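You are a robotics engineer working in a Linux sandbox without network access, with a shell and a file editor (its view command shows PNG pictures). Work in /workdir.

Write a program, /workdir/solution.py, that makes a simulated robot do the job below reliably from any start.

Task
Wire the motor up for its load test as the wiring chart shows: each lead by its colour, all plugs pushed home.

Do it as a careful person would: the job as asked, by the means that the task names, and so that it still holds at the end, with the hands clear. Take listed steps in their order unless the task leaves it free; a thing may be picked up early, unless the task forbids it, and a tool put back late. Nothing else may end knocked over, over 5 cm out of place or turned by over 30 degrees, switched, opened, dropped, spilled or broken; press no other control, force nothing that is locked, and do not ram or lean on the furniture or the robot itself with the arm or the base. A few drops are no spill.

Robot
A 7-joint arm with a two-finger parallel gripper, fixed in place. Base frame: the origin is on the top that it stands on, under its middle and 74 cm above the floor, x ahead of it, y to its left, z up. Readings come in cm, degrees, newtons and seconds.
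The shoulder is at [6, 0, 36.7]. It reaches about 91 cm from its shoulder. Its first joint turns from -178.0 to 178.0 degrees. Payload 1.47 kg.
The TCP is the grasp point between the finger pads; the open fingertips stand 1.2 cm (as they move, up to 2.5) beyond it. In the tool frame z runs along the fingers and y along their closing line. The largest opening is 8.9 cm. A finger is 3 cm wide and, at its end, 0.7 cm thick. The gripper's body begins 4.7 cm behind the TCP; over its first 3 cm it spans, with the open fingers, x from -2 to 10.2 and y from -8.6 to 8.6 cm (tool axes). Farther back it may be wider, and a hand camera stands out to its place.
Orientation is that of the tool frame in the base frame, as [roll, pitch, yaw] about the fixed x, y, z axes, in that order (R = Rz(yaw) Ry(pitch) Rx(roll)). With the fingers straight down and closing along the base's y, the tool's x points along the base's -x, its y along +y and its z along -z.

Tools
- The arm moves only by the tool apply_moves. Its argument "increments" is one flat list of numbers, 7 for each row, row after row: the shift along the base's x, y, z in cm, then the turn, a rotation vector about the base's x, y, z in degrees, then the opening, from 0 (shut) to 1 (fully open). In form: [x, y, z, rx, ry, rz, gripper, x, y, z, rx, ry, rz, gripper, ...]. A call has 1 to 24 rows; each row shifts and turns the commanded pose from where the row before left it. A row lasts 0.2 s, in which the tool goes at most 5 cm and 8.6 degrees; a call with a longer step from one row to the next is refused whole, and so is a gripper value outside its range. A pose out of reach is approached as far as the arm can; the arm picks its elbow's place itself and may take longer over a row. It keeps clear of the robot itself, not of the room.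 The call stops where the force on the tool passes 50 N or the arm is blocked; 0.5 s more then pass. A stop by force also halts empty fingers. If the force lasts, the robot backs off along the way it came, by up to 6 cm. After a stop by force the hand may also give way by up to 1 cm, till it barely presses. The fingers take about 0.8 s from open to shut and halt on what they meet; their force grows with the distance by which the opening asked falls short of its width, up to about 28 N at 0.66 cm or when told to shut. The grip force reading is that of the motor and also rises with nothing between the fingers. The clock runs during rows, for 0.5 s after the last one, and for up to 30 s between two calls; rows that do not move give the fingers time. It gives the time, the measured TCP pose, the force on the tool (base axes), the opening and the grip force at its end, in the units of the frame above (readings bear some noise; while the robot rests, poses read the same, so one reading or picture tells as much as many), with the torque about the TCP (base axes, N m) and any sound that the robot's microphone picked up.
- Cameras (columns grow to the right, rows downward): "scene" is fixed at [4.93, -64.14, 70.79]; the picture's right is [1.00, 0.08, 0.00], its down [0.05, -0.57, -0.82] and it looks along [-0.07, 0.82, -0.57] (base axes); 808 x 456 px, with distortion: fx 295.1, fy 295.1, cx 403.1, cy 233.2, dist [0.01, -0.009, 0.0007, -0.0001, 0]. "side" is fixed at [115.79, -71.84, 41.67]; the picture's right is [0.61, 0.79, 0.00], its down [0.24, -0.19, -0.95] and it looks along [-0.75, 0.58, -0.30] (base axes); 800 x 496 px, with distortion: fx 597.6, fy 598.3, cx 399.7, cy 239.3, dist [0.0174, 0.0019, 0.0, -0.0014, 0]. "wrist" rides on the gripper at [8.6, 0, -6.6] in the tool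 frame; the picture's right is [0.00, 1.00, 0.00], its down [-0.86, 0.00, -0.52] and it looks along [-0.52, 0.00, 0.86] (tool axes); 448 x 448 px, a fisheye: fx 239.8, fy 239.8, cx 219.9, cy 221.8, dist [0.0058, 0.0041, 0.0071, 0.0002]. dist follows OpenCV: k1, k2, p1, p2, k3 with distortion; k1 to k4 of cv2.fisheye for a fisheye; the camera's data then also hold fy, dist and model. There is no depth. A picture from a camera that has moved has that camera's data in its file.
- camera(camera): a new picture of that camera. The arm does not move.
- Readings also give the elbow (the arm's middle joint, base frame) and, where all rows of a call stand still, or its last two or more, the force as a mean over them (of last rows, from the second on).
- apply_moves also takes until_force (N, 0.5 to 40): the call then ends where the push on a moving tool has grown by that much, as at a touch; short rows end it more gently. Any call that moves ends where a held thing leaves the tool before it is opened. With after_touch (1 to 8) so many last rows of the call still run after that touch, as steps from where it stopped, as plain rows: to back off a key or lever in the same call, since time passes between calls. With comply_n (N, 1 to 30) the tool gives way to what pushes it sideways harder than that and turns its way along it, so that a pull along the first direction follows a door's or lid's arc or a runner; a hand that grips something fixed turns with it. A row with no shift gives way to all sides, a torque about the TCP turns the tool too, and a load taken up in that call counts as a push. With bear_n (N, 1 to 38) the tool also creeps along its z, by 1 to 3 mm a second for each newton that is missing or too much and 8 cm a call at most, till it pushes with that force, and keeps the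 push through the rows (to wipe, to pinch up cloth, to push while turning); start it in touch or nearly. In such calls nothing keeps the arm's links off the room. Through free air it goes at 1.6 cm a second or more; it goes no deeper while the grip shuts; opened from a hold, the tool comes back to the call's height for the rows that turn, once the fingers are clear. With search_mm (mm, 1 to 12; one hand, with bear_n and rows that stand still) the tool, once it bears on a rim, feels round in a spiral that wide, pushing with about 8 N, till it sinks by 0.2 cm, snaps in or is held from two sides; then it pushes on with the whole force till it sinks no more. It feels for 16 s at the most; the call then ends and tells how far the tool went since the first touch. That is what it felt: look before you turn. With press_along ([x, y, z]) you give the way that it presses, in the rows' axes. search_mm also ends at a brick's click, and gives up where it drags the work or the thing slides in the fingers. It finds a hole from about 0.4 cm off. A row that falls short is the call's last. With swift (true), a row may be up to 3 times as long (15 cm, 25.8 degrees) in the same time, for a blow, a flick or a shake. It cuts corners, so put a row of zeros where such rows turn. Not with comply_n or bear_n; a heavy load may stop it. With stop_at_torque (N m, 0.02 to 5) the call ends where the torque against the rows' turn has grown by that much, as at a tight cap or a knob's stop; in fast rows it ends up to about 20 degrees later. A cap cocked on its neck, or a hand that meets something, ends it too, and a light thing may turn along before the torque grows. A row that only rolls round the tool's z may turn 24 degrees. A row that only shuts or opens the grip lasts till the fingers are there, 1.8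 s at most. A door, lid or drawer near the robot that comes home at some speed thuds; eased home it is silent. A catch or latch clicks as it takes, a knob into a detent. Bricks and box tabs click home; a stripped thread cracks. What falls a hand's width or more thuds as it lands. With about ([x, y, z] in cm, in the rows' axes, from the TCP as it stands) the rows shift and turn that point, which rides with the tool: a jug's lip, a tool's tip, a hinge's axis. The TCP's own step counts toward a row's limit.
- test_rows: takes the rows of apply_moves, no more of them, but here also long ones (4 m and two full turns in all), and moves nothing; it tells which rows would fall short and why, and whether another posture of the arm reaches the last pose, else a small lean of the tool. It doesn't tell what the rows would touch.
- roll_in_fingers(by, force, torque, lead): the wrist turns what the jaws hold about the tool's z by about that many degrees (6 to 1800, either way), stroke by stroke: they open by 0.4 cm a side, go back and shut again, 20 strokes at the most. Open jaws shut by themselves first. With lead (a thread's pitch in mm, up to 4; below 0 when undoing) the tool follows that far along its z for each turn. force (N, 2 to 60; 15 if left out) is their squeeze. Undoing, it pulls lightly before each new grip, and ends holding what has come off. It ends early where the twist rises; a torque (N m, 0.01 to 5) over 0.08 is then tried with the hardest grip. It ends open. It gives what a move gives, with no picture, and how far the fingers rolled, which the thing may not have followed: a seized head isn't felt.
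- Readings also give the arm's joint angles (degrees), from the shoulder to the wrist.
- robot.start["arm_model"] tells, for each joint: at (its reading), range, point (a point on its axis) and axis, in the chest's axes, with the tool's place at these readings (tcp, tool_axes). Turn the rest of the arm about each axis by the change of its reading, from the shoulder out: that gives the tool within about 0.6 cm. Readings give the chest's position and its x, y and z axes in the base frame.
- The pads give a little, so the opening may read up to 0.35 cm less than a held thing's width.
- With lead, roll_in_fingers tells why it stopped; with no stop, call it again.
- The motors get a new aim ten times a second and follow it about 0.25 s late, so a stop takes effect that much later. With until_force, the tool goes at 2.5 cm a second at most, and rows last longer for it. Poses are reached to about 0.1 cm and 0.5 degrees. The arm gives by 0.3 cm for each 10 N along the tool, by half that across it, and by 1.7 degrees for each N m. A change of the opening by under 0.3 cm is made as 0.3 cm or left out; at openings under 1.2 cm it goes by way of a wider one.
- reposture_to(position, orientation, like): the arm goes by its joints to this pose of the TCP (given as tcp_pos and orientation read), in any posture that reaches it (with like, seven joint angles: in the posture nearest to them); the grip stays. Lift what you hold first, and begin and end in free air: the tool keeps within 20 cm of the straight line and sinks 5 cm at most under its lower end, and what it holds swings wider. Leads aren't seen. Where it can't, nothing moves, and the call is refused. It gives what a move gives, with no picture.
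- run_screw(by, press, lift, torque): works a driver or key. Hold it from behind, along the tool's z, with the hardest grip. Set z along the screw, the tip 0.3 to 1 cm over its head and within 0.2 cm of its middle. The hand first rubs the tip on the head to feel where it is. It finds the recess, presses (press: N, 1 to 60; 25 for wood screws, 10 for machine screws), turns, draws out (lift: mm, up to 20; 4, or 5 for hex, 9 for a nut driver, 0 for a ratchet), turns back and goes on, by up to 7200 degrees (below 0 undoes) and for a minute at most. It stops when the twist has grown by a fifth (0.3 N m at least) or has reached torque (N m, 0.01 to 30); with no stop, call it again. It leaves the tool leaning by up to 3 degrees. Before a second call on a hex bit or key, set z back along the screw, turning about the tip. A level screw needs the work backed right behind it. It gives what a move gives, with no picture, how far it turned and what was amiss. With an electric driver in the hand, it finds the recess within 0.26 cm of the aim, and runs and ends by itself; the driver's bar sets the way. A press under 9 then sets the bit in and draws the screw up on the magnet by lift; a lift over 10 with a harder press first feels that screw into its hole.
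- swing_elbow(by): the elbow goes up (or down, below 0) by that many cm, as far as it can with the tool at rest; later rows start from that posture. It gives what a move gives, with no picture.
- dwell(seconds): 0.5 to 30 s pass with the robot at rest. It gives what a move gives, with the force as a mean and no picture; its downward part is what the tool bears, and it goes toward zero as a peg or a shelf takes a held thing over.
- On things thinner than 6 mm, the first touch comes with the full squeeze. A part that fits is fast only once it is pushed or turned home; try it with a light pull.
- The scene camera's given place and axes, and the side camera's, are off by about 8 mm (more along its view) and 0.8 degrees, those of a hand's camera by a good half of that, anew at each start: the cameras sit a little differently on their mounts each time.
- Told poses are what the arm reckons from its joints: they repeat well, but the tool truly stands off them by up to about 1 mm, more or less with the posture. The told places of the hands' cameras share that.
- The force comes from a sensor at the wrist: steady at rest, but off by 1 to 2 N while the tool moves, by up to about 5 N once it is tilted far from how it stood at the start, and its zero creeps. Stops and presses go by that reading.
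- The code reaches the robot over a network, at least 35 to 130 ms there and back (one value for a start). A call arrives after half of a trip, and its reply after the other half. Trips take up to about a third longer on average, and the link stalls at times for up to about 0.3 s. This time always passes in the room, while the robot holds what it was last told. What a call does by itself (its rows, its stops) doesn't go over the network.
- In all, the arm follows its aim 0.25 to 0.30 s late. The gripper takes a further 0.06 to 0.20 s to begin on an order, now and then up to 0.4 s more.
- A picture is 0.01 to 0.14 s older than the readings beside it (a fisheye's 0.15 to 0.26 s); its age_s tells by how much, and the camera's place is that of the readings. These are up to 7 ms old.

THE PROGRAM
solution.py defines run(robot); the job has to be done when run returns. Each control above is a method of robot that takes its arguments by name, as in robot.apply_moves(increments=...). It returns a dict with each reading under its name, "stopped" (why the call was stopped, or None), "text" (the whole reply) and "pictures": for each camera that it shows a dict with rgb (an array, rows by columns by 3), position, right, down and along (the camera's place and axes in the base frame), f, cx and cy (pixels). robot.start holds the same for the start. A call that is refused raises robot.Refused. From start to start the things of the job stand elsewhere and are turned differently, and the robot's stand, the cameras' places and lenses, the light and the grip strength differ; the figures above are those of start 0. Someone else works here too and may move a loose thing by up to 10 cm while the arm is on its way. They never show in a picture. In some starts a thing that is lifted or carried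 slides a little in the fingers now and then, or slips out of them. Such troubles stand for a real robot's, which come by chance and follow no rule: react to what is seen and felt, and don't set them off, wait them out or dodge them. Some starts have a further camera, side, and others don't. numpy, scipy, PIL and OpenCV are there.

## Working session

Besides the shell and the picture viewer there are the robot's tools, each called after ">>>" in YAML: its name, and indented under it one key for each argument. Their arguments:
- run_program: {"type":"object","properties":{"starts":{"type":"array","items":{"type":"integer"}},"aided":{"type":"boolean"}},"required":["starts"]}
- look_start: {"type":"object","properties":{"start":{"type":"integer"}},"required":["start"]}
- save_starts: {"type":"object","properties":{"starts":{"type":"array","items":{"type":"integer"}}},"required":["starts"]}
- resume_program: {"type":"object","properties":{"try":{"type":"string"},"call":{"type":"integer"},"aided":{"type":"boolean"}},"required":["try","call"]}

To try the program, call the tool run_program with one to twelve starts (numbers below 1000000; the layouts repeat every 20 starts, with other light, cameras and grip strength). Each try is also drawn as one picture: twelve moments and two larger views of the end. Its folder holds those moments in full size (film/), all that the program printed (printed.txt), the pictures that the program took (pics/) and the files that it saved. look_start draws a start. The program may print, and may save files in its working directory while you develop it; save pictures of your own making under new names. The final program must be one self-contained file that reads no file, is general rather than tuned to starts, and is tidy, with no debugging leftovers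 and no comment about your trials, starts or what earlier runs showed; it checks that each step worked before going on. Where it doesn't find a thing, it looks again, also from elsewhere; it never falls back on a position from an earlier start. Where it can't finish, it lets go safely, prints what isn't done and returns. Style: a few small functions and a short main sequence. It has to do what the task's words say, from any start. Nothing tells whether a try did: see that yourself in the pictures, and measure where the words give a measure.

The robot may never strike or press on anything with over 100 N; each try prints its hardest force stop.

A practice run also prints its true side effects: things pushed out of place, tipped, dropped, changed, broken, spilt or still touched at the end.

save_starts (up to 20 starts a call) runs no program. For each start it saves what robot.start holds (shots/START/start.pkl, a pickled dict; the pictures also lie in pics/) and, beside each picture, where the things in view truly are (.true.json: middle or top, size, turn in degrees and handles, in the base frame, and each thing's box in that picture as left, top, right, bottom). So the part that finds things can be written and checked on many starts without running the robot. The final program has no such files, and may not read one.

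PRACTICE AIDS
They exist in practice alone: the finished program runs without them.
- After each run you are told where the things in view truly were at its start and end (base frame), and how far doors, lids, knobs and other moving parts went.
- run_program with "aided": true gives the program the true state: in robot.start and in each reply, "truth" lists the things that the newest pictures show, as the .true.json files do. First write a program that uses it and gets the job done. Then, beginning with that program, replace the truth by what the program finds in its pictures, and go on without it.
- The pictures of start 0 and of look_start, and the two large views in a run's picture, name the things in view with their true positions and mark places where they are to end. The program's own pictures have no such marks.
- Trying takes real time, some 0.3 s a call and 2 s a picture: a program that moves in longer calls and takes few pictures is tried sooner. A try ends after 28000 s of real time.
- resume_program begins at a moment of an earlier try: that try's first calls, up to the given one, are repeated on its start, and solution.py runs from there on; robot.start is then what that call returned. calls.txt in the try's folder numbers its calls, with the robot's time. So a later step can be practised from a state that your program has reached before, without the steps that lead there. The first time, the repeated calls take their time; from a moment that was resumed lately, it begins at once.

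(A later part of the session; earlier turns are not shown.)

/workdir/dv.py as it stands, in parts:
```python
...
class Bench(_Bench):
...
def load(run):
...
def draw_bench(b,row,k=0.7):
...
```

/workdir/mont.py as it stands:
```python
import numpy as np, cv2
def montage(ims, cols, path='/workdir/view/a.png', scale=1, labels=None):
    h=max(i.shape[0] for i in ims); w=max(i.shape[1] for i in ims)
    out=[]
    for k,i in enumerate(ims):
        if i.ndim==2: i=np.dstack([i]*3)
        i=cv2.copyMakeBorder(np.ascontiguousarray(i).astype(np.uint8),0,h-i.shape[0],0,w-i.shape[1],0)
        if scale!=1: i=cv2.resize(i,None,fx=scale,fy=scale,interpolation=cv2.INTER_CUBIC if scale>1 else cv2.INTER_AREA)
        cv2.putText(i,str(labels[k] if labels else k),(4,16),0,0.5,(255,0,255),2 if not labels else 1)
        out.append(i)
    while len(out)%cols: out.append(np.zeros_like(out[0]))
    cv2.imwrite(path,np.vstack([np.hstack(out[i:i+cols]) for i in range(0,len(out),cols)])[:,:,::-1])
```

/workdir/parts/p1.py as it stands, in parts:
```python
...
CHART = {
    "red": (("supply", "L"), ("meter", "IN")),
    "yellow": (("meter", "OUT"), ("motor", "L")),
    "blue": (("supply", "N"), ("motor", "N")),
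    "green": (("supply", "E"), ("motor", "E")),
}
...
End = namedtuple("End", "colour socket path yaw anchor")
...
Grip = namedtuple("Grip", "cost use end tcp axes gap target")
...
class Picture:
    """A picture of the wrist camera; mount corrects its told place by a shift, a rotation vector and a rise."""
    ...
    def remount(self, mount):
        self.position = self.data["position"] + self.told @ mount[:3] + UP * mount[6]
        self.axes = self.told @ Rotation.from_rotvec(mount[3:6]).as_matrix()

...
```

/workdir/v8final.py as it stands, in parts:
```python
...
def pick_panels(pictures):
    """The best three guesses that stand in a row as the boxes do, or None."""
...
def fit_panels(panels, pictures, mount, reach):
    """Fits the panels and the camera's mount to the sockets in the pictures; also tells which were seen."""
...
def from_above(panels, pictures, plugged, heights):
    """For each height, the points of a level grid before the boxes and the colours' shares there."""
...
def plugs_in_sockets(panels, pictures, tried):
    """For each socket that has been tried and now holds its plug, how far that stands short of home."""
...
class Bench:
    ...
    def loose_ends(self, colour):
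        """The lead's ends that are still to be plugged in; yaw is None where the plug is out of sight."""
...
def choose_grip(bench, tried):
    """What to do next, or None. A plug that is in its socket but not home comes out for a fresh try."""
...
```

>>> run_program:
  starts: [100,102,103,106,107,110,111,114,115,116]

```text
start 100: the program ran to its end; ended at 1481 s after 673 calls; force stops 0; side effects: none; picture: runs/028_start100/film.png
truly, at the start (base frame, cm): red test lead middle [33.2, -12.0, 0.3]; red test plug middle [18.9, -7.8, 0.7], turned 175.0 degrees; red test plug middle [47.5, -16.2, 0.7], turned 125.0 degrees; yellow test lead middle [70.2, -17.7, 0.6]; yellow test plug middle [58.9, -25.6, 0.7], turned 51.0 degrees; yellow test plug middle [84.6, -14.8, 0.7], turned 157.0 degrees; blue test lead middle [55.0, -15.1, 0.3]; blue test plug middle [26.2, -9.1, 0.7], turned 139.0 degrees; blue test plug middle [83.6, -20.8, 0.7], turned -159.0 degrees; green test lead middle [42.8, -20.8, 0.3]; green test plug middle [9.4, -26.7, 0.7], turned -155.0 degrees; green test plug middle [76.2, -14.8, 0.7], turned 14.0 degrees
truly, at the end (base frame, cm): red test lead middle [42.3, -16.0, 3.4]; red test plug middle [35.8, -7.8, 4.2], turned -133.0 degrees; red test plug middle [46.8, -7.8, 4.2], turned 8.0 degrees; yellow test lead middle [58.0, -16.1, 4.0]; yellow test plug middle [53.2, -7.8, 4.2], turned 0.0 degrees; yellow test plug middle [64.2, -7.8, 4.2], turned 16.0 degrees; blue test lead middle [52.4, -19.1, 2.0]; blue test plug middle [31.0, -7.8, 4.2], turned 34.0 degrees; blue test plug middle [69.0, -7.8, 4.2], turned -171.0 degrees; green test lead middle [48.6, -20.1, 1.4]; green test plug middle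 [26.2, -7.8, 4.2], turned 81.0 degrees; green test plug middle [73.8, -7.8, 4.2], turned -111.0 degrees
All eight plugs are home.

start 102: the program ran to its end; ended at 3444 s after 1449 calls; force stops 0; side effects: none; picture: runs/028_start102/film.png
truly, at the start (base frame, cm): red test lead middle [28.2, -10.9, 0.3]; red test plug middle [20.5, 1.8, 0.7], turned 118.0 degrees; red test plug middle [36.3, -23.4, 0.7], turned 88.0 degrees; yellow test lead middle [41.8, -39.9, 0.5]; yellow test plug middle [30.3, -30.5, 0.7], turned -36.0 degrees; yellow test plug middle [52.8, -50.0, 0.7], turned -160.0 degrees; blue test lead middle [42.3, -31.7, 0.3]; blue test plug middle [22.3, -10.2, 0.7], turned 140.0 degrees; blue test plug middle [62.3, -53.2, 0.7], turned 118.0 degrees; green test lead middle [38.5, -37.1, 0.3]; green test plug middle [17.1, -10.8, 0.7], turned 163.0 degrees; green test plug middle [60.0, -63.3, 0.7], turned 156.0 degrees
truly, at the end (base frame, cm): red test lead middle [31.4, -25.5, 2.7]; red test plug middle [33.9, -16.7, 4.2], turned 98.0 degrees; red test plug middle [41.7, -24.5, 4.2], turned 154.0 degrees; yellow test lead middle [44.7, -36.6, 3.1]; yellow test plug middle [46.3, -29.0, 4.2], turned 86.0 degrees; yellow test plug middle [54.0, -36.7, 4.2], turned 136.0 degrees; blue test lead middle [39.0, -34.2, 2.0]; blue test plug middle [30.6, -13.3, 4.2], turned -4.0 degrees; blue test plug middle [57.4, -40.1, 4.2], turned -175.0 degrees; green test lead middle [41.0, -31.9, 3.8]; green test plug middle [27.2, -9.9, 4.2], turned 138.0 degrees; green test plug middle [60.8, -43.5, 4.2], turned -47.0 degrees
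Trouble: the fingers did not get all the way down
Trouble: the lead is caught
Trouble: the blue lead does not lie as it seemed to
Trouble: the fingers did not get all the way down
Trouble: the fingers did not get all the way down
Trouble: the yellow plug did not go in
Trouble: the fingers did not get all the way down
Trouble: the fingers did not get all the way down
All eight plugs are home.

start 103: the program ran to its end; ended at 1656 s after 739 calls; force stops 0; side effects: none; picture: runs/028_start103/film.png
truly, at the start (base frame, cm): red test lead middle [26.5, -11.1, 0.3]; red test plug middle [20.9, 2.7, 0.7], turned 127.0 degrees; red test plug middle [32.2, -24.9, 0.7], turned 71.0 degrees; yellow test lead middle [48.9, -38.7, 0.3]; yellow test plug middle [39.4, -27.2, 0.7], turned 165.0 degrees; yellow test plug middle [58.3, -50.2, 0.7], turned 117.0 degrees; blue test lead middle [33.3, -34.3, 0.3]; blue test plug middle [17.1, -10.0, 0.7], turned 78.0 degrees; blue test plug middle [49.7, -57.0, 0.7], turned -136.0 degrees; green test lead middle [36.4, -39.9, 0.3]; green test plug middle [12.2, -16.0, 0.7], turned 141.0 degrees; green test plug middle [60.5, -63.6, 0.7], turned 179.0 degrees
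truly, at the end (base frame, cm): red test lead middle [31.8, -25.3, 2.6]; red test plug middle [33.9, -16.7, 4.2], turned -41.0 degrees; red test plug middle [41.7, -24.4, 4.2], turned 117.0 degrees; yellow test lead middle [45.0, -39.3, 3.7]; yellow test plug middle [46.3, -29.0, 4.2], turned -45.0 degrees; yellow test plug middle [54.0, -36.7, 4.2], turned -79.0 degrees; blue test lead middle [36.3, -51.0, 0.3]; blue test plug middle [27.5, -25.3, 0.7], turned 70.0 degrees; blue test plug middle [52.1, -59.4, 0.7], turned -22.0 degrees; green test lead middle [35.6, -35.6, 1.5]; green test plug middle [27.1, -10.0, 4.2], turned 131.0 degrees; green test plug middle [60.8, -43.5, 4.2], turned -152.0 degrees
Trouble: the red plug did not go in
Not done: no plug is home in socket N of the supply.
Not done: no plug is home in socket N of the motor.

start 106: the program ran to its end; ended at 3407 s after 1416 calls; force stops 0; side effects: none; picture: runs/028_start106/film.png
truly, at the start (base frame, cm): red test lead middle [31.9, -4.4, 0.3]; red test plug middle [17.4, -1.1, 0.7], turned -178.0 degrees; red test plug middle [46.4, -7.6, 0.7], turned 127.0 degrees; yellow test lead middle [69.1, -11.8, 0.4]; yellow test plug middle [54.5, -12.7, 0.7], turned 11.0 degrees; yellow test plug middle [83.9, -12.0, 0.7], turned 136.0 degrees; blue test lead middle [57.4, -14.8, 0.3]; blue test plug middle [28.9, -8.6, 0.7], turned -144.0 degrees; blue test plug middle [86.4, -18.9, 0.7], turned 161.0 degrees; green test lead middle [40.6, -13.4, 0.3]; green test plug middle [6.7, -15.6, 0.7], turned -161.0 degrees; green test plug middle [74.3, -10.9, 0.7], turned 3.0 degrees
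truly, at the end (base frame, cm): red test lead middle [39.3, -10.4, 3.1]; red test plug middle [35.8, -2.8, 4.2], turned 177.0 degrees; red test plug middle [46.8, -2.8, 4.2], turned -157.0 degrees; yellow test lead middle [57.3, -10.9, 3.1]; yellow test plug middle [53.2, -2.8, 4.2], turned 166.0 degrees; yellow test plug middle [64.2, -2.8, 4.2], turned -140.0 degrees; blue test lead middle [53.1, -13.4, 1.7]; blue test plug middle [31.0, -2.8, 4.2], turned 19.0 degrees; blue test plug middle [69.0, -2.8, 4.2], turned -131.0 degrees; green test lead middle [51.3, -12.7, 2.6]; green test plug middle [73.8, -2.8, 4.2], turned 96.0 degrees; green test plug middle [26.2, -2.8, 4.2], turned 0.0 degrees
Trouble: the fingers did not get all the way down
Trouble: the fingers did not get all the way down
Trouble: the lead is caught
Trouble: the fingers did not get all the way down
Trouble: the fingers did not get all the way down
Trouble: the fingers did not get all the way down
Trouble: the fingers did not get all the way down
Trouble: the fingers did not get all the way down
All eight plugs are home.

start 107: the program ran to its end; ended at 1324 s after 608 calls; force stops 0; side effects: none; picture: runs/028_start107/film.png
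truly, at the start (base frame, cm): red test lead middle [41.3, -4.3, 0.3]; red test plug middle [27.0, -8.7, 0.7], turned -148.0 degrees; red test plug middle [55.5, 0.1, 0.7], turned 156.0 degrees; yellow test lead middle [61.0, -4.9, 0.3]; yellow test plug middle [46.2, -6.9, 0.7], turned -136.0 degrees; yellow test plug middle [75.7, -2.9, 0.7], turned 175.0 degrees; blue test lead middle [55.1, -13.0, 0.3]; blue test plug middle [25.7, -12.7, 0.7], turned -175.0 degrees; blue test plug middle [84.5, -13.3, 0.7], turned 161.0 degrees; green test lead middle [40.3, -18.3, 0.3]; green test plug middle [6.7, -14.2, 0.7], turned -153.0 degrees; green test plug middle [74.0, -22.3, 0.7], turned -163.0 degrees
truly, at the end (base frame, cm): red test lead middle [40.1, -5.8, 2.7]; red test plug middle [35.8, 2.2, 4.2], turned 129.0 degrees; red test plug middle [46.8, 2.2, 4.2], turned -178.0 degrees; yellow test lead middle [59.8, -6.0, 3.4]; yellow test plug middle [53.2, 2.2, 4.2], turned 60.0 degrees; yellow test plug middle [64.2, 2.2, 4.2], turned -162.0 degrees; blue test lead middle [52.1, -9.0, 1.5]; blue test plug middle [31.0, 2.2, 4.2], turned 15.0 degrees; blue test plug middle [69.0, 2.2, 4.2], turned -22.0 degrees; green test lead middle [49.4, -10.1, 1.5]; green test plug middle [26.2, 2.1, 4.2], turned 174.0 degrees; green test plug middle [73.8, 2.2, 4.2], turned 113.0 degrees
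All eight plugs are home.

start 110: the program ran to its end; ended at 1588 s after 714 calls; force stops 0; side effects: none; picture: runs/028_start110/film.png
truly, at the start (base frame, cm): red test lead middle [28.3, -19.1, 0.3]; red test plug middle [14.6, -24.0, 0.7], turned 111.0 degrees; red test plug middle [42.0, -13.7, 0.7], turned 86.0 degrees; yellow test lead middle [59.9, -20.3, 0.4]; yellow test plug middle [46.4, -26.4, 0.7], turned 27.0 degrees; yellow test plug middle [73.9, -15.2, 0.7], turned -157.0 degrees; blue test lead middle [50.0, -22.3, 0.4]; blue test plug middle [22.0, -14.8, 0.7], turned -10.0 degrees; blue test plug middle [78.3, -28.7, 0.7], turned -114.0 degrees; green test lead middle [46.0, -27.3, 0.3]; green test plug middle [12.7, -34.0, 0.7], turned -153.0 degrees; green test plug middle [79.0, -20.3, 0.7], turned 168.0 degrees
truly, at the end (base frame, cm): red test lead middle [39.8, -20.7, 2.6]; red test plug middle [35.8, -12.8, 4.2], turned 14.0 degrees; red test plug middle [46.8, -12.8, 4.2], turned -7.0 degrees; yellow test lead middle [59.8, -21.0, 3.1]; yellow test plug middle [53.2, -12.8, 4.2], turned 98.0 degrees; yellow test plug middle [64.2, -12.8, 4.2], turned 153.0 degrees; blue test lead middle [51.1, -24.7, 1.6]; blue test plug middle [31.0, -12.8, 4.2], turned 34.0 degrees; blue test plug middle [69.0, -12.8, 4.2], turned -87.0 degrees; green test lead middle [48.4, -24.7, 1.4]; green test plug middle [26.2, -12.8, 4.2], turned 24.0 degrees; green test plug middle [73.8, -12.8, 4.2], turned -179.0 degrees
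Trouble: the fingers did not get all the way down
Trouble: the fingers did not get all the way down
Trouble: the fingers did not get all the way down
Trouble: the fingers did not get all the way down
Trouble: the arm was stopped in row 2: the held thing left the tool; the commanded pose is now the measured one
All eight plugs are home.

start 111: the program ran to its end; ended at 2358 s after 1018 calls; force stops 0; side effects: none; picture: runs/028_start111/film.png
truly, at the start (base frame, cm): red test lead middle [32.4, -19.0, 0.4]; red test plug middle [17.6, -20.8, 0.7], turned 162.0 degrees; red test plug middle [47.3, -17.2, 0.7], turned 8.0 degrees; yellow test lead middle [72.8, -10.1, 0.3]; yellow test plug middle [57.9, -11.8, 0.7], turned -141.0 degrees; yellow test plug middle [87.2, -7.1, 0.7], turned -156.0 degrees; blue test lead middle [57.9, -15.8, 0.3]; blue test plug middle [29.2, -10.8, 0.7], turned -126.0 degrees; blue test plug middle [86.6, -21.8, 0.7], turned 41.0 degrees; green test lead middle [41.3, -17.6, 0.4]; green test plug middle [7.6, -19.8, 0.7], turned -152.0 degrees; green test plug middle [74.8, -15.9, 0.7], turned 5.0 degrees
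truly, at the end (base frame, cm): red test lead middle [40.2, -15.0, 2.4]; red test plug middle [35.8, -7.8, 4.2], turned 111.0 degrees; red test plug middle [46.8, -7.8, 4.2], turned -138.0 degrees; yellow test lead middle [59.0, -15.9, 2.6]; yellow test plug middle [53.2, -7.8, 4.2], turned 162.0 degrees; yellow test plug middle [64.2, -7.8, 4.2], turned -78.0 degrees; blue test lead middle [51.7, -17.5, 2.1]; blue test plug middle [31.0, -7.8, 4.2], turned 6.0 degrees; blue test plug middle [69.0, -7.8, 4.2], turned -11.0 degrees; green test lead middle [49.1, -18.6, 1.3]; green test plug middle [26.2, -7.8, 4.2], turned 23.0 degrees; green test plug middle [73.8, -7.8, 4.2], turned -27.0 degrees
Trouble: the fingers did not get all the way down
Trouble: the fingers did not get all the way down
Trouble: the red plug did not go in
All eight plugs are home.

start 114: the program ran to its end; ended at 1309 s after 608 calls; force stops 0; side effects: none; picture: runs/028_start114/film.png
truly, at the start (base frame, cm): red test lead middle [25.5, -19.2, 0.3]; red test plug middle [11.4, -14.6, 0.7], turned 177.0 degrees; red test plug middle [39.7, -23.9, 0.7], turned 121.0 degrees; yellow test lead middle [67.2, -13.8, 0.3]; yellow test plug middle [52.3, -13.5, 0.7], turned -145.0 degrees; yellow test plug middle [82.1, -14.0, 0.7], turned 167.0 degrees; blue test lead middle [47.4, -27.5, 0.3]; blue test plug middle [18.1, -29.8, 0.7], turned -170.0 degrees; blue test plug middle [76.7, -25.2, 0.7], turned 166.0 degrees; green test lead middle [46.4, -33.9, 0.3]; green test plug middle [12.5, -33.1, 0.7], turned -148.0 degrees; green test plug middle [80.3, -34.8, 0.7], turned -158.0 degrees
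truly, at the end (base frame, cm): red test lead middle [40.3, -21.0, 3.7]; red test plug middle [35.8, -12.8, 4.2], turned -1.0 degrees; red test plug middle [46.8, -12.8, 4.2], turned 0.0 degrees; yellow test lead middle [59.8, -21.0, 3.3]; yellow test plug middle [53.2, -12.8, 4.2], turned 118.0 degrees; yellow test plug middle [64.2, -12.8, 4.2], turned -38.0 degrees; blue test lead middle [50.0, -24.4, 1.4]; blue test plug middle [31.0, -12.8, 4.2], turned 26.0 degrees; blue test plug middle [69.0, -12.8, 4.2], turned -51.0 degrees; green test lead middle [49.7, -26.0, 1.5]; green test plug middle [26.2, -12.8, 4.2], turned 12.0 degrees; green test plug middle [73.8, -12.8, 4.2], turned -172.0 degrees
All eight plugs are home.

start 115: the program ran to its end; ended at 1277 s after 611 calls; force stops 0; side effects: none; picture: runs/028_start115/film.png
truly, at the start (base frame, cm): red test lead middle [30.6, -16.5, 0.3]; red test plug middle [16.2, -20.1, 0.7], turned -151.0 degrees; red test plug middle [45.1, -13.0, 0.7], turned 153.0 degrees; yellow test lead middle [73.7, -10.9, 0.3]; yellow test plug middle [59.2, -14.4, 0.7], turned -130.0 degrees; yellow test plug middle [88.1, -7.3, 0.7], turned -179.0 degrees; blue test lead middle [49.3, -20.2, 0.3]; blue test plug middle [20.4, -25.6, 0.7], turned -164.0 degrees; blue test plug middle [78.2, -14.9, 0.7], turned 172.0 degrees; green test lead middle [43.4, -28.2, 0.3]; green test plug middle [9.5, -30.3, 0.7], turned -143.0 degrees; green test plug middle [77.2, -26.2, 0.7], turned -153.0 degrees
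truly, at the end (base frame, cm): red test lead middle [40.1, -16.0, 3.3]; red test plug middle [35.8, -7.8, 4.2], turned 35.0 degrees; red test plug middle [46.8, -7.8, 4.2], turned -165.0 degrees; yellow test lead middle [58.8, -16.1, 3.6]; yellow test plug middle [53.2, -7.8, 4.2], turned -180.0 degrees; yellow test plug middle [64.2, -7.8, 4.2], turned -180.0 degrees; blue test lead middle [50.8, -19.6, 1.4]; blue test plug middle [31.0, -7.8, 4.2], turned 20.0 degrees; blue test plug middle [69.0, -7.8, 4.2], turned -164.0 degrees; green test lead middle [49.9, -20.9, 1.5]; green test plug middle [26.2, -7.8, 4.2], turned 59.0 degrees; green test plug middle [73.8, -7.8, 4.2], turned -120.0 degrees
All eight plugs are home.

start 116: the program ran to its end; ended at 1975 s after 868 calls; force stops 0; side effects: none; picture: runs/028_start116/film.png
truly, at the start (base frame, cm): red test lead middle [22.5, -15.3, 0.3]; red test plug middle [7.7, -14.4, 0.7], turned -169.0 degrees; red test plug middle [37.4, -16.2, 0.7], turned 136.0 degrees; yellow test lead middle [61.2, -17.8, 0.3]; yellow test plug middle [46.5, -19.6, 0.7], turned -162.0 degrees; yellow test plug middle [76.1, -17.0, 0.7], turned -168.0 degrees; blue test lead middle [40.8, -25.9, 0.3]; blue test plug middle [12.1, -21.8, 0.7], turned 103.0 degrees; blue test plug middle [69.9, -29.4, 0.7], turned 68.0 degrees; green test lead middle [36.2, -24.5, 0.3]; green test plug middle [2.9, -30.6, 0.7], turned -139.0 degrees; green test plug middle [69.6, -18.7, 0.7], turned -120.0 degrees
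truly, at the end (base frame, cm): red test lead middle [40.4, -21.1, 3.4]; red test plug middle [35.8, -12.8, 4.2], turned 10.0 degrees; red test plug middle [46.8, -12.8, 4.2], turned -151.0 degrees; yellow test lead middle [59.1, -21.2, 3.5]; yellow test plug middle [53.2, -12.8, 4.2], turned 124.0 degrees; yellow test plug middle [64.2, -12.8, 4.2], turned 179.0 degrees; blue test lead middle [48.1, -23.6, 1.5]; blue test plug middle [31.0, -12.8, 4.2], turned -16.0 degrees; blue test plug middle [69.0, -12.8, 4.2], turned -61.0 degrees; green test lead middle [48.9, -24.3, 1.7]; green test plug middle [26.2, -12.8, 4.2], turned 14.0 degrees; green test plug middle [73.8, -12.8, 4.2], turned -175.0 degrees
Trouble: the lead is caught
All eight plugs are home.
```

```bash
cd /workdir; ls runs/028_start103/pics | tail -16 | tr '\n' ' '; python - <<'E'
import glob,cv2,numpy as np
from mont import *
fs=sorted(glob.glob('runs/028_start103/pics/*wrist.png'),key=lambda f:int(f.split('/')[-1].split('_')[0]))
print(len(fs))
sel=fs[-6:]
montage([cv2.imread(f)[...,::-1] for f in sel],3,labels=[f.split('/')[-1] for f in sel])
E
```

```text
746_wrist.json 746_wrist.png 755_wrist.json 755_wrist.png 778_wrist.json 778_wrist.png 781_wrist.json 781_wrist.png 785_wrist.json 785_wrist.png 791_wrist.json 791_wrist.png 794_wrist.json 794_wrist.png 797_wrist.json 797_wrist.png 106
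```

View /workdir/view/a.png

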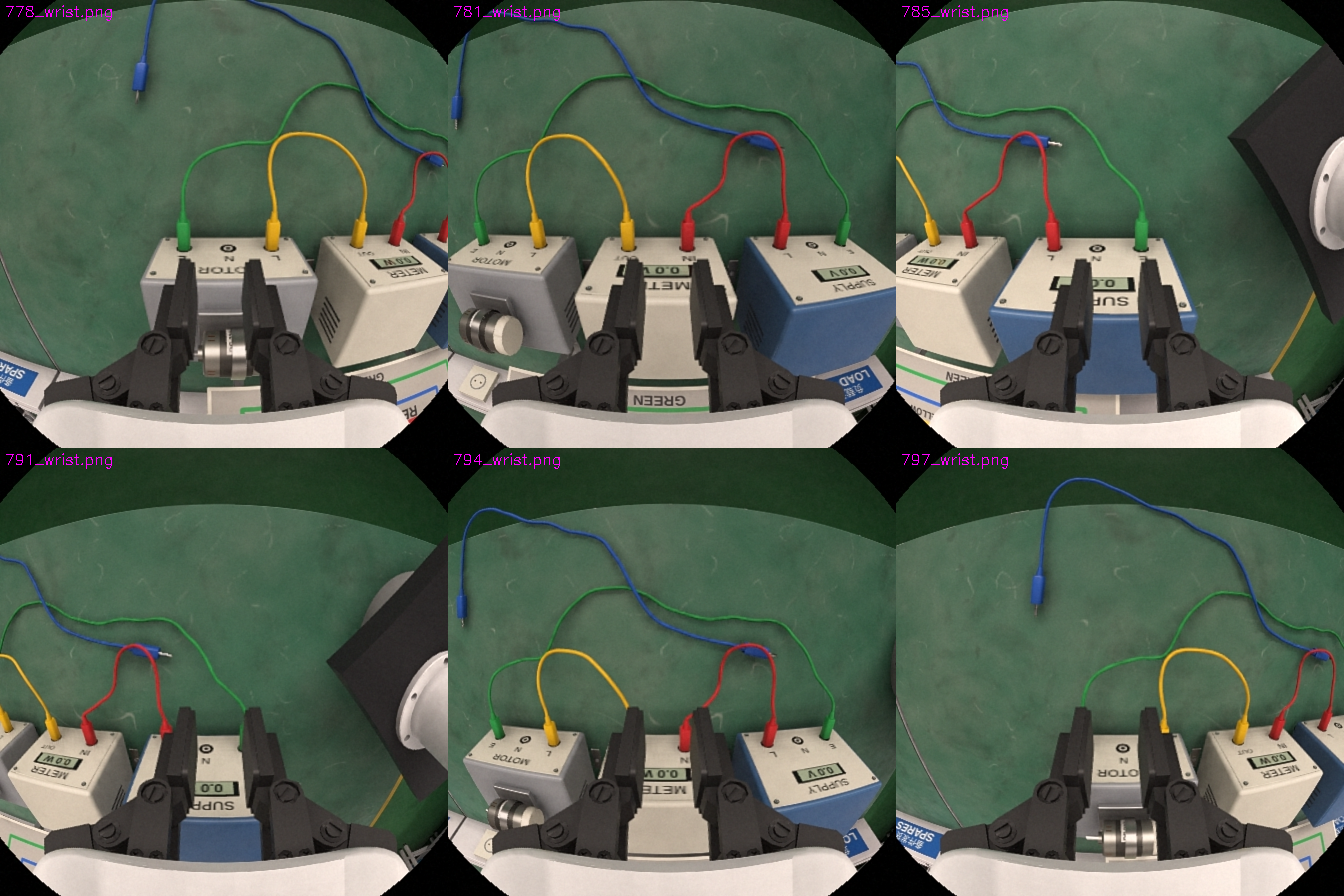

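```bash
cd /workdir; cat > fl.py <<'E'
# rebuild a clean run's view from its saved pictures
from dv import *
import json
def pics_of(run):
    fs=sorted(glob.glob(f'/workdir/runs/{run}/pics/*wrist.png'),key=lambda f:int(f.split('/')[-1].split('_')[0]))
    out=[]
    for f in fs:
        d=json.load(open(f[:-3]+'json')); d['rgb']=cv2.imread(f)[...,::-1]
        for k in ('position','right','down','along'): d[k]=np.array(d[k])
        p=Picture(d,np.zeros(7)); p.n=int(f.split('/')[-1].split('_')[0]); out.append(p)
    return out
def rebuild(run):
    pics=[p for p in pics_of(run) if p.n>0]
    for i in range(1,8):
        panels=pick_panels(pics[:i])
        if panels: break
    close=pics[i+4:i+13]; mount=np.zeros(7)
    for reach in (2.2,0.6): panels,mount,seen=fit_panels(panels,close,mount,reach)
    for p in pics: p.remount(mount)
    return panels,pics[i+13:]
ALL=[Grip(0,plug_in,End(c,s,0,0,0),np.zeros(3),0,0,0) for c in CHART for s in CHART[c]]
def show(panels,groups,cols=3):
    ims=[];lab=[]
    for g in groups:
        pl=plugs_in_sockets(panels,g,ALL); b=Bench(panels,g,pl,set(pl))
        sh=next(from_above(panels,g,pl,(0.5,)))[1]; b.shares=sh
        im,px=draw_bench(b,b.row); grip=choose_grip(b,[])
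        if grip:
            cv2.circle(im,tuple(px(grip.tcp).tolist()),12,(255,0,255),3)
            if grip.target: cv2.arrowedLine(im,tuple(px(grip.tcp).tolist()),tuple(px(grip.target[0]).tolist()),(255,0,255),3)
        ims.append(cv2.resize(im,None,fx=.5,fy=.5,interpolation=cv2.INTER_AREA)); lab.append(f'{g[0].n} {grip and grip.use.__name__} {grip and round(float(grip.cost),1)}')
    montage(ims,cols,labels=lab)
def surveys(pics):
    s=[p for p in pics if p.position[2]>22]
    return [s[i:i+3] for i in range(0,len(s)-2,3)]
E
cat > t26.py <<'E'
from fl import *
panels,pics=rebuild('028_start103')
S=surveys(pics); print(len(S))
for g in (S[-2],S[-2]+S[-1]):
    pl=plugs_in_sockets(panels,g,ALL); b=Bench(panels,g,pl,set(pl))
    print(list(pl),[(f.round(1),round(y)) for f,y in b.plugs['blue']],len(b.cable['blue']))
    for e in b.loose_ends('blue'):
        print(e.socket,len(e.path),e.path[0].round(1),e.path[-1].round(1),e.yaw)
        for plan in (plan_plug_in,plan_move,plan_drag,plan_rake):
            if e.yaw is None and plan in (plan_plug_in,plan_move): continue
            print('  ',plan.__name__,sorted(round(float(x.cost),1) for x in plan(b,e))[:3])
show(panels,S[:-1][::max(1,len(S)//12)][:14]+[S[-2]+S[-1]])
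E
python t26.py
```

```text
22Traceback (most recent call last):
  File "/workdir/t26.py", line 5, in <module>
    pl=plugs_in_sockets(panels,g,ALL); b=Bench(panels,g,pl,set(pl))
                                         ~~~~~^^^^^^^^^^^^^^^^^^^^^
TypeError: Bench.__init__() takes 4 positional arguments but 5 were given
```

View /workdir/view/a.png

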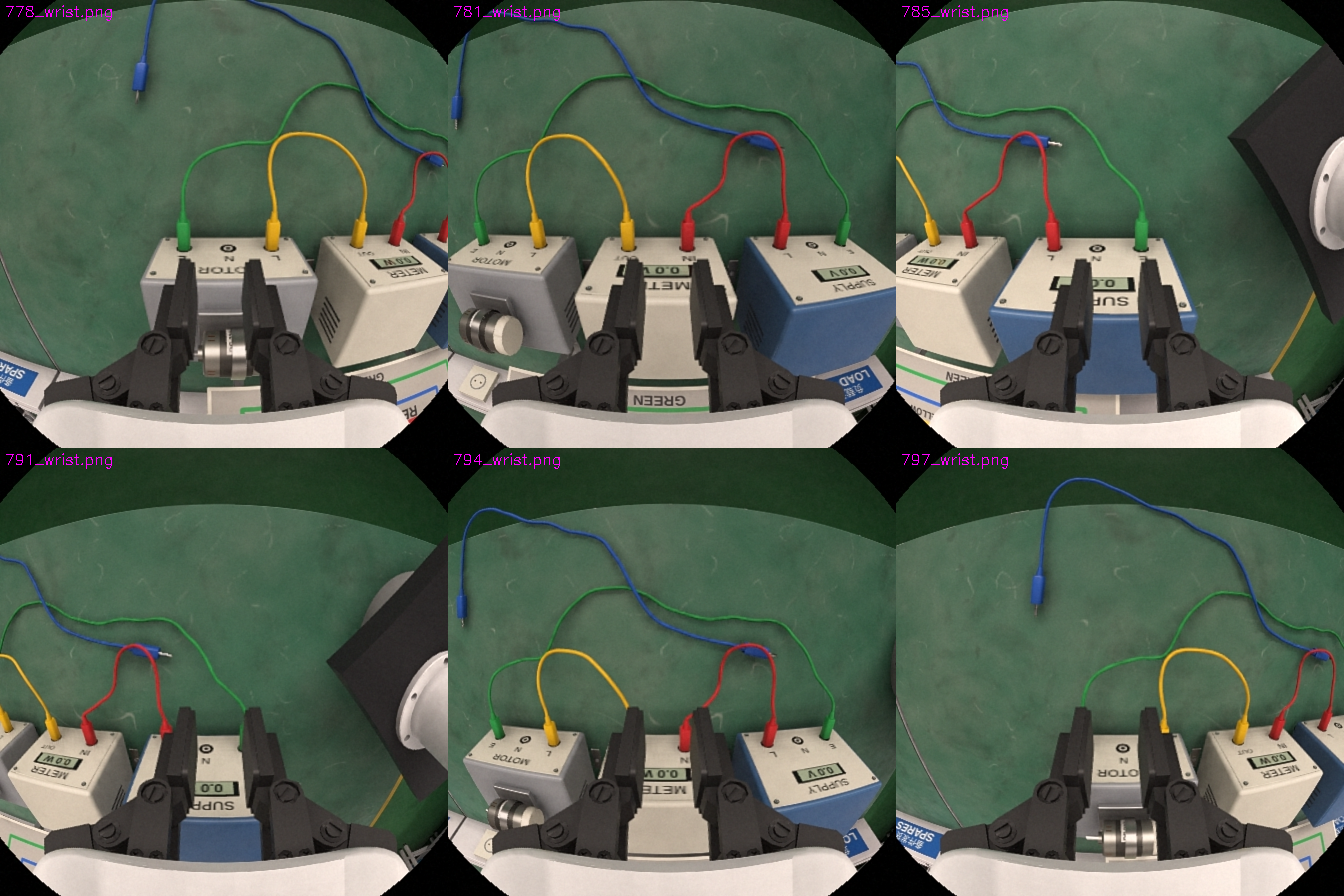

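```bash
cd /workdir && ls && cat dv.py && cat t26.py && cat fl.py
```

```text
__pycache__
all.pkl
build.sh
cal0.pkl
calls.py
dv.py
ed.py
fl.py
geo.py
head.py
inhand.pkl
jt.py
mont.py
parts
parts_v2
parts_v3
parts_v5
pics
pk.py
push.py
runs
shots
solution.py
start0
steps.py
summ.py
t1.py
t10.py
t11.py
t12.py
t13.py
t14.py
t15.py
t16.py
t17.py
t18.py
t19.py
t2.py
t20.py
t21.py
t22.py
t23.py
t24.py
t25.py
t26.py
t3.py
t4.py
t5.py
t6.py
t7.py
t8.py
t9.py
v1.py
v3.py
v4dev.py
v5dev.py
v7dev.py
v8final.py
view
import pickle,time,glob,os
for f in ('p1','p2','p3','p4'):
    if os.path.exists(f'/workdir/parts/{f}.py'): exec(compile(open(f'/workdir/parts/{f}.py').read(),f,'exec'))
from mont import *
_Bench=Bench
class Bench(_Bench):
    def __init__(s,panels,pics,plugged):
        _Bench.__init__(s,panels,pics,plugged); s.shares=next(from_above(panels,pics,plugged,(0.5,)))[1]
def dbg(*a): pass
def load(run):
    LOG,KEEP=pickle.load(open(f'/workdir/runs/{run}/log.pkl','rb'))
    panels={n:Panel(n,*v) for n,v in KEEP['panels'].items()} if 'panels' in KEEP else None
    pics=[]
    for n,name,k,r in LOG:
        if name=='camera' and 'wrist' in r['pictures']:
            w=r['pictures']['wrist']; p=Picture({**w,'position':w['position']-UP*(at_height(w['position'],1)@KEEP.get('plane',np.zeros(3)))},np.r_[KEEP.get('mount',np.zeros(6)),0][:7]); p.n=n; p.truth=r.get('truth'); p.last=last; pics.append(p)
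        elif 'tcp_pos' in r: last=r
    return LOG,KEEP,panels,pics
RGB={'red':(255,40,40),'yellow':(240,210,0),'blue':(50,110,255),'green':(0,200,0)}
def draw_bench(b,row,k=0.7):
    im=np.tensordot(b.shares,np.array(list(RGB.values())),1).clip(0,255).astype(np.uint8)
    im=np.ascontiguousarray(cv2.copyMakeBorder(im,30,4,0,0,0,value=(60,60,60)))
    def px(p):
        l=(np.asarray(p)-row.middle)@row.axes
        return np.stack([(-l[...,1]+56)/CELL,(-l[...,0]-0.6)/CELL+30],-1).astype(np.int32)
    cv2.polylines(im,[px([[14,23,0],[14,-13.5,0],[-14,-13.5,0]])],False,(128,128,128))
    for r in (24,70): cv2.polylines(im,[px(SHOULDER+r*heading(np.arange(-120,30,3)))],False,(80,80,80))
    for c in RGB:
        for f,y in b.plugs[c]:
            cv2.arrowedLine(im,tuple(px(f-3.2*heading(y)).tolist()),tuple(px(f+1.6*heading(y)).tolist()),(255,255,255),1,tipLength=.2)
    return im,px
from fl import *
panels,pics=rebuild('028_start103')
S=surveys(pics); print(len(S))
for g in (S[-2],S[-2]+S[-1]):
    pl=plugs_in_sockets(panels,g,ALL); b=Bench(panels,g,pl,set(pl))
    print(list(pl),[(f.round(1),round(y)) for f,y in b.plugs['blue']],len(b.cable['blue']))
    for e in b.loose_ends('blue'):
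        print(e.socket,len(e.path),e.path[0].round(1),e.path[-1].round(1),e.yaw)
        for plan in (plan_plug_in,plan_move,plan_drag,plan_rake):
            if e.yaw is None and plan in (plan_plug_in,plan_move): continue
            print('  ',plan.__name__,sorted(round(float(x.cost),1) for x in plan(b,e))[:3])
show(panels,S[:-1][::max(1,len(S)//12)][:14]+[S[-2]+S[-1]])
# rebuild a clean run's view from its saved pictures
from dv import *
import json
def pics_of(run):
    fs=sorted(glob.glob(f'/workdir/runs/{run}/pics/*wrist.png'),key=lambda f:int(f.split('/')[-1].split('_')[0]))
    out=[]
    for f in fs:
        d=json.load(open(f[:-3]+'json')); d['rgb']=cv2.imread(f)[...,::-1]
        for k in ('position','right','down','along'): d[k]=np.array(d[k])
        p=Picture(d,np.zeros(7)); p.n=int(f.split('/')[-1].split('_')[0]); out.append(p)
    return out
def rebuild(run):
    pics=[p for p in pics_of(run) if p.n>0]
    for i in range(1,8):
        panels=pick_panels(pics[:i])
        if panels: break
    close=pics[i+4:i+13]; mount=np.zeros(7)
    for reach in (2.2,0.6): panels,mount,seen=fit_panels(panels,close,mount,reach)
    for p in pics: p.remount(mount)
    return panels,pics[i+13:]
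ALL=[Grip(0,plug_in,End(c,s,0,0,0),np.zeros(3),0,0,0) for c in CHART for s in CHART[c]]
def show(panels,groups,cols=3):
    ims=[];lab=[]
    for g in groups:
        pl=plugs_in_sockets(panels,g,ALL); b=Bench(panels,g,pl,set(pl))
        sh=next(from_above(panels,g,pl,(0.5,)))[1]; b.shares=sh
        im,px=draw_bench(b,b.row); grip=choose_grip(b,[])
        if grip:
            cv2.circle(im,tuple(px(grip.tcp).tolist()),12,(255,0,255),3)
            if grip.target: cv2.arrowedLine(im,tuple(px(grip.tcp).tolist()),tuple(px(grip.target[0]).tolist()),(255,0,255),3)
        ims.append(cv2.resize(im,None,fx=.5,fy=.5,interpolation=cv2.INTER_AREA)); lab.append(f'{g[0].n} {grip and grip.use.__name__} {grip and round(float(grip.cost),1)}')
    montage(ims,cols,labels=lab)
def surveys(pics):
    s=[p for p in pics if p.position[2]>22]
    return [s[i:i+3] for i in range(0,len(s)-2,3)]
```

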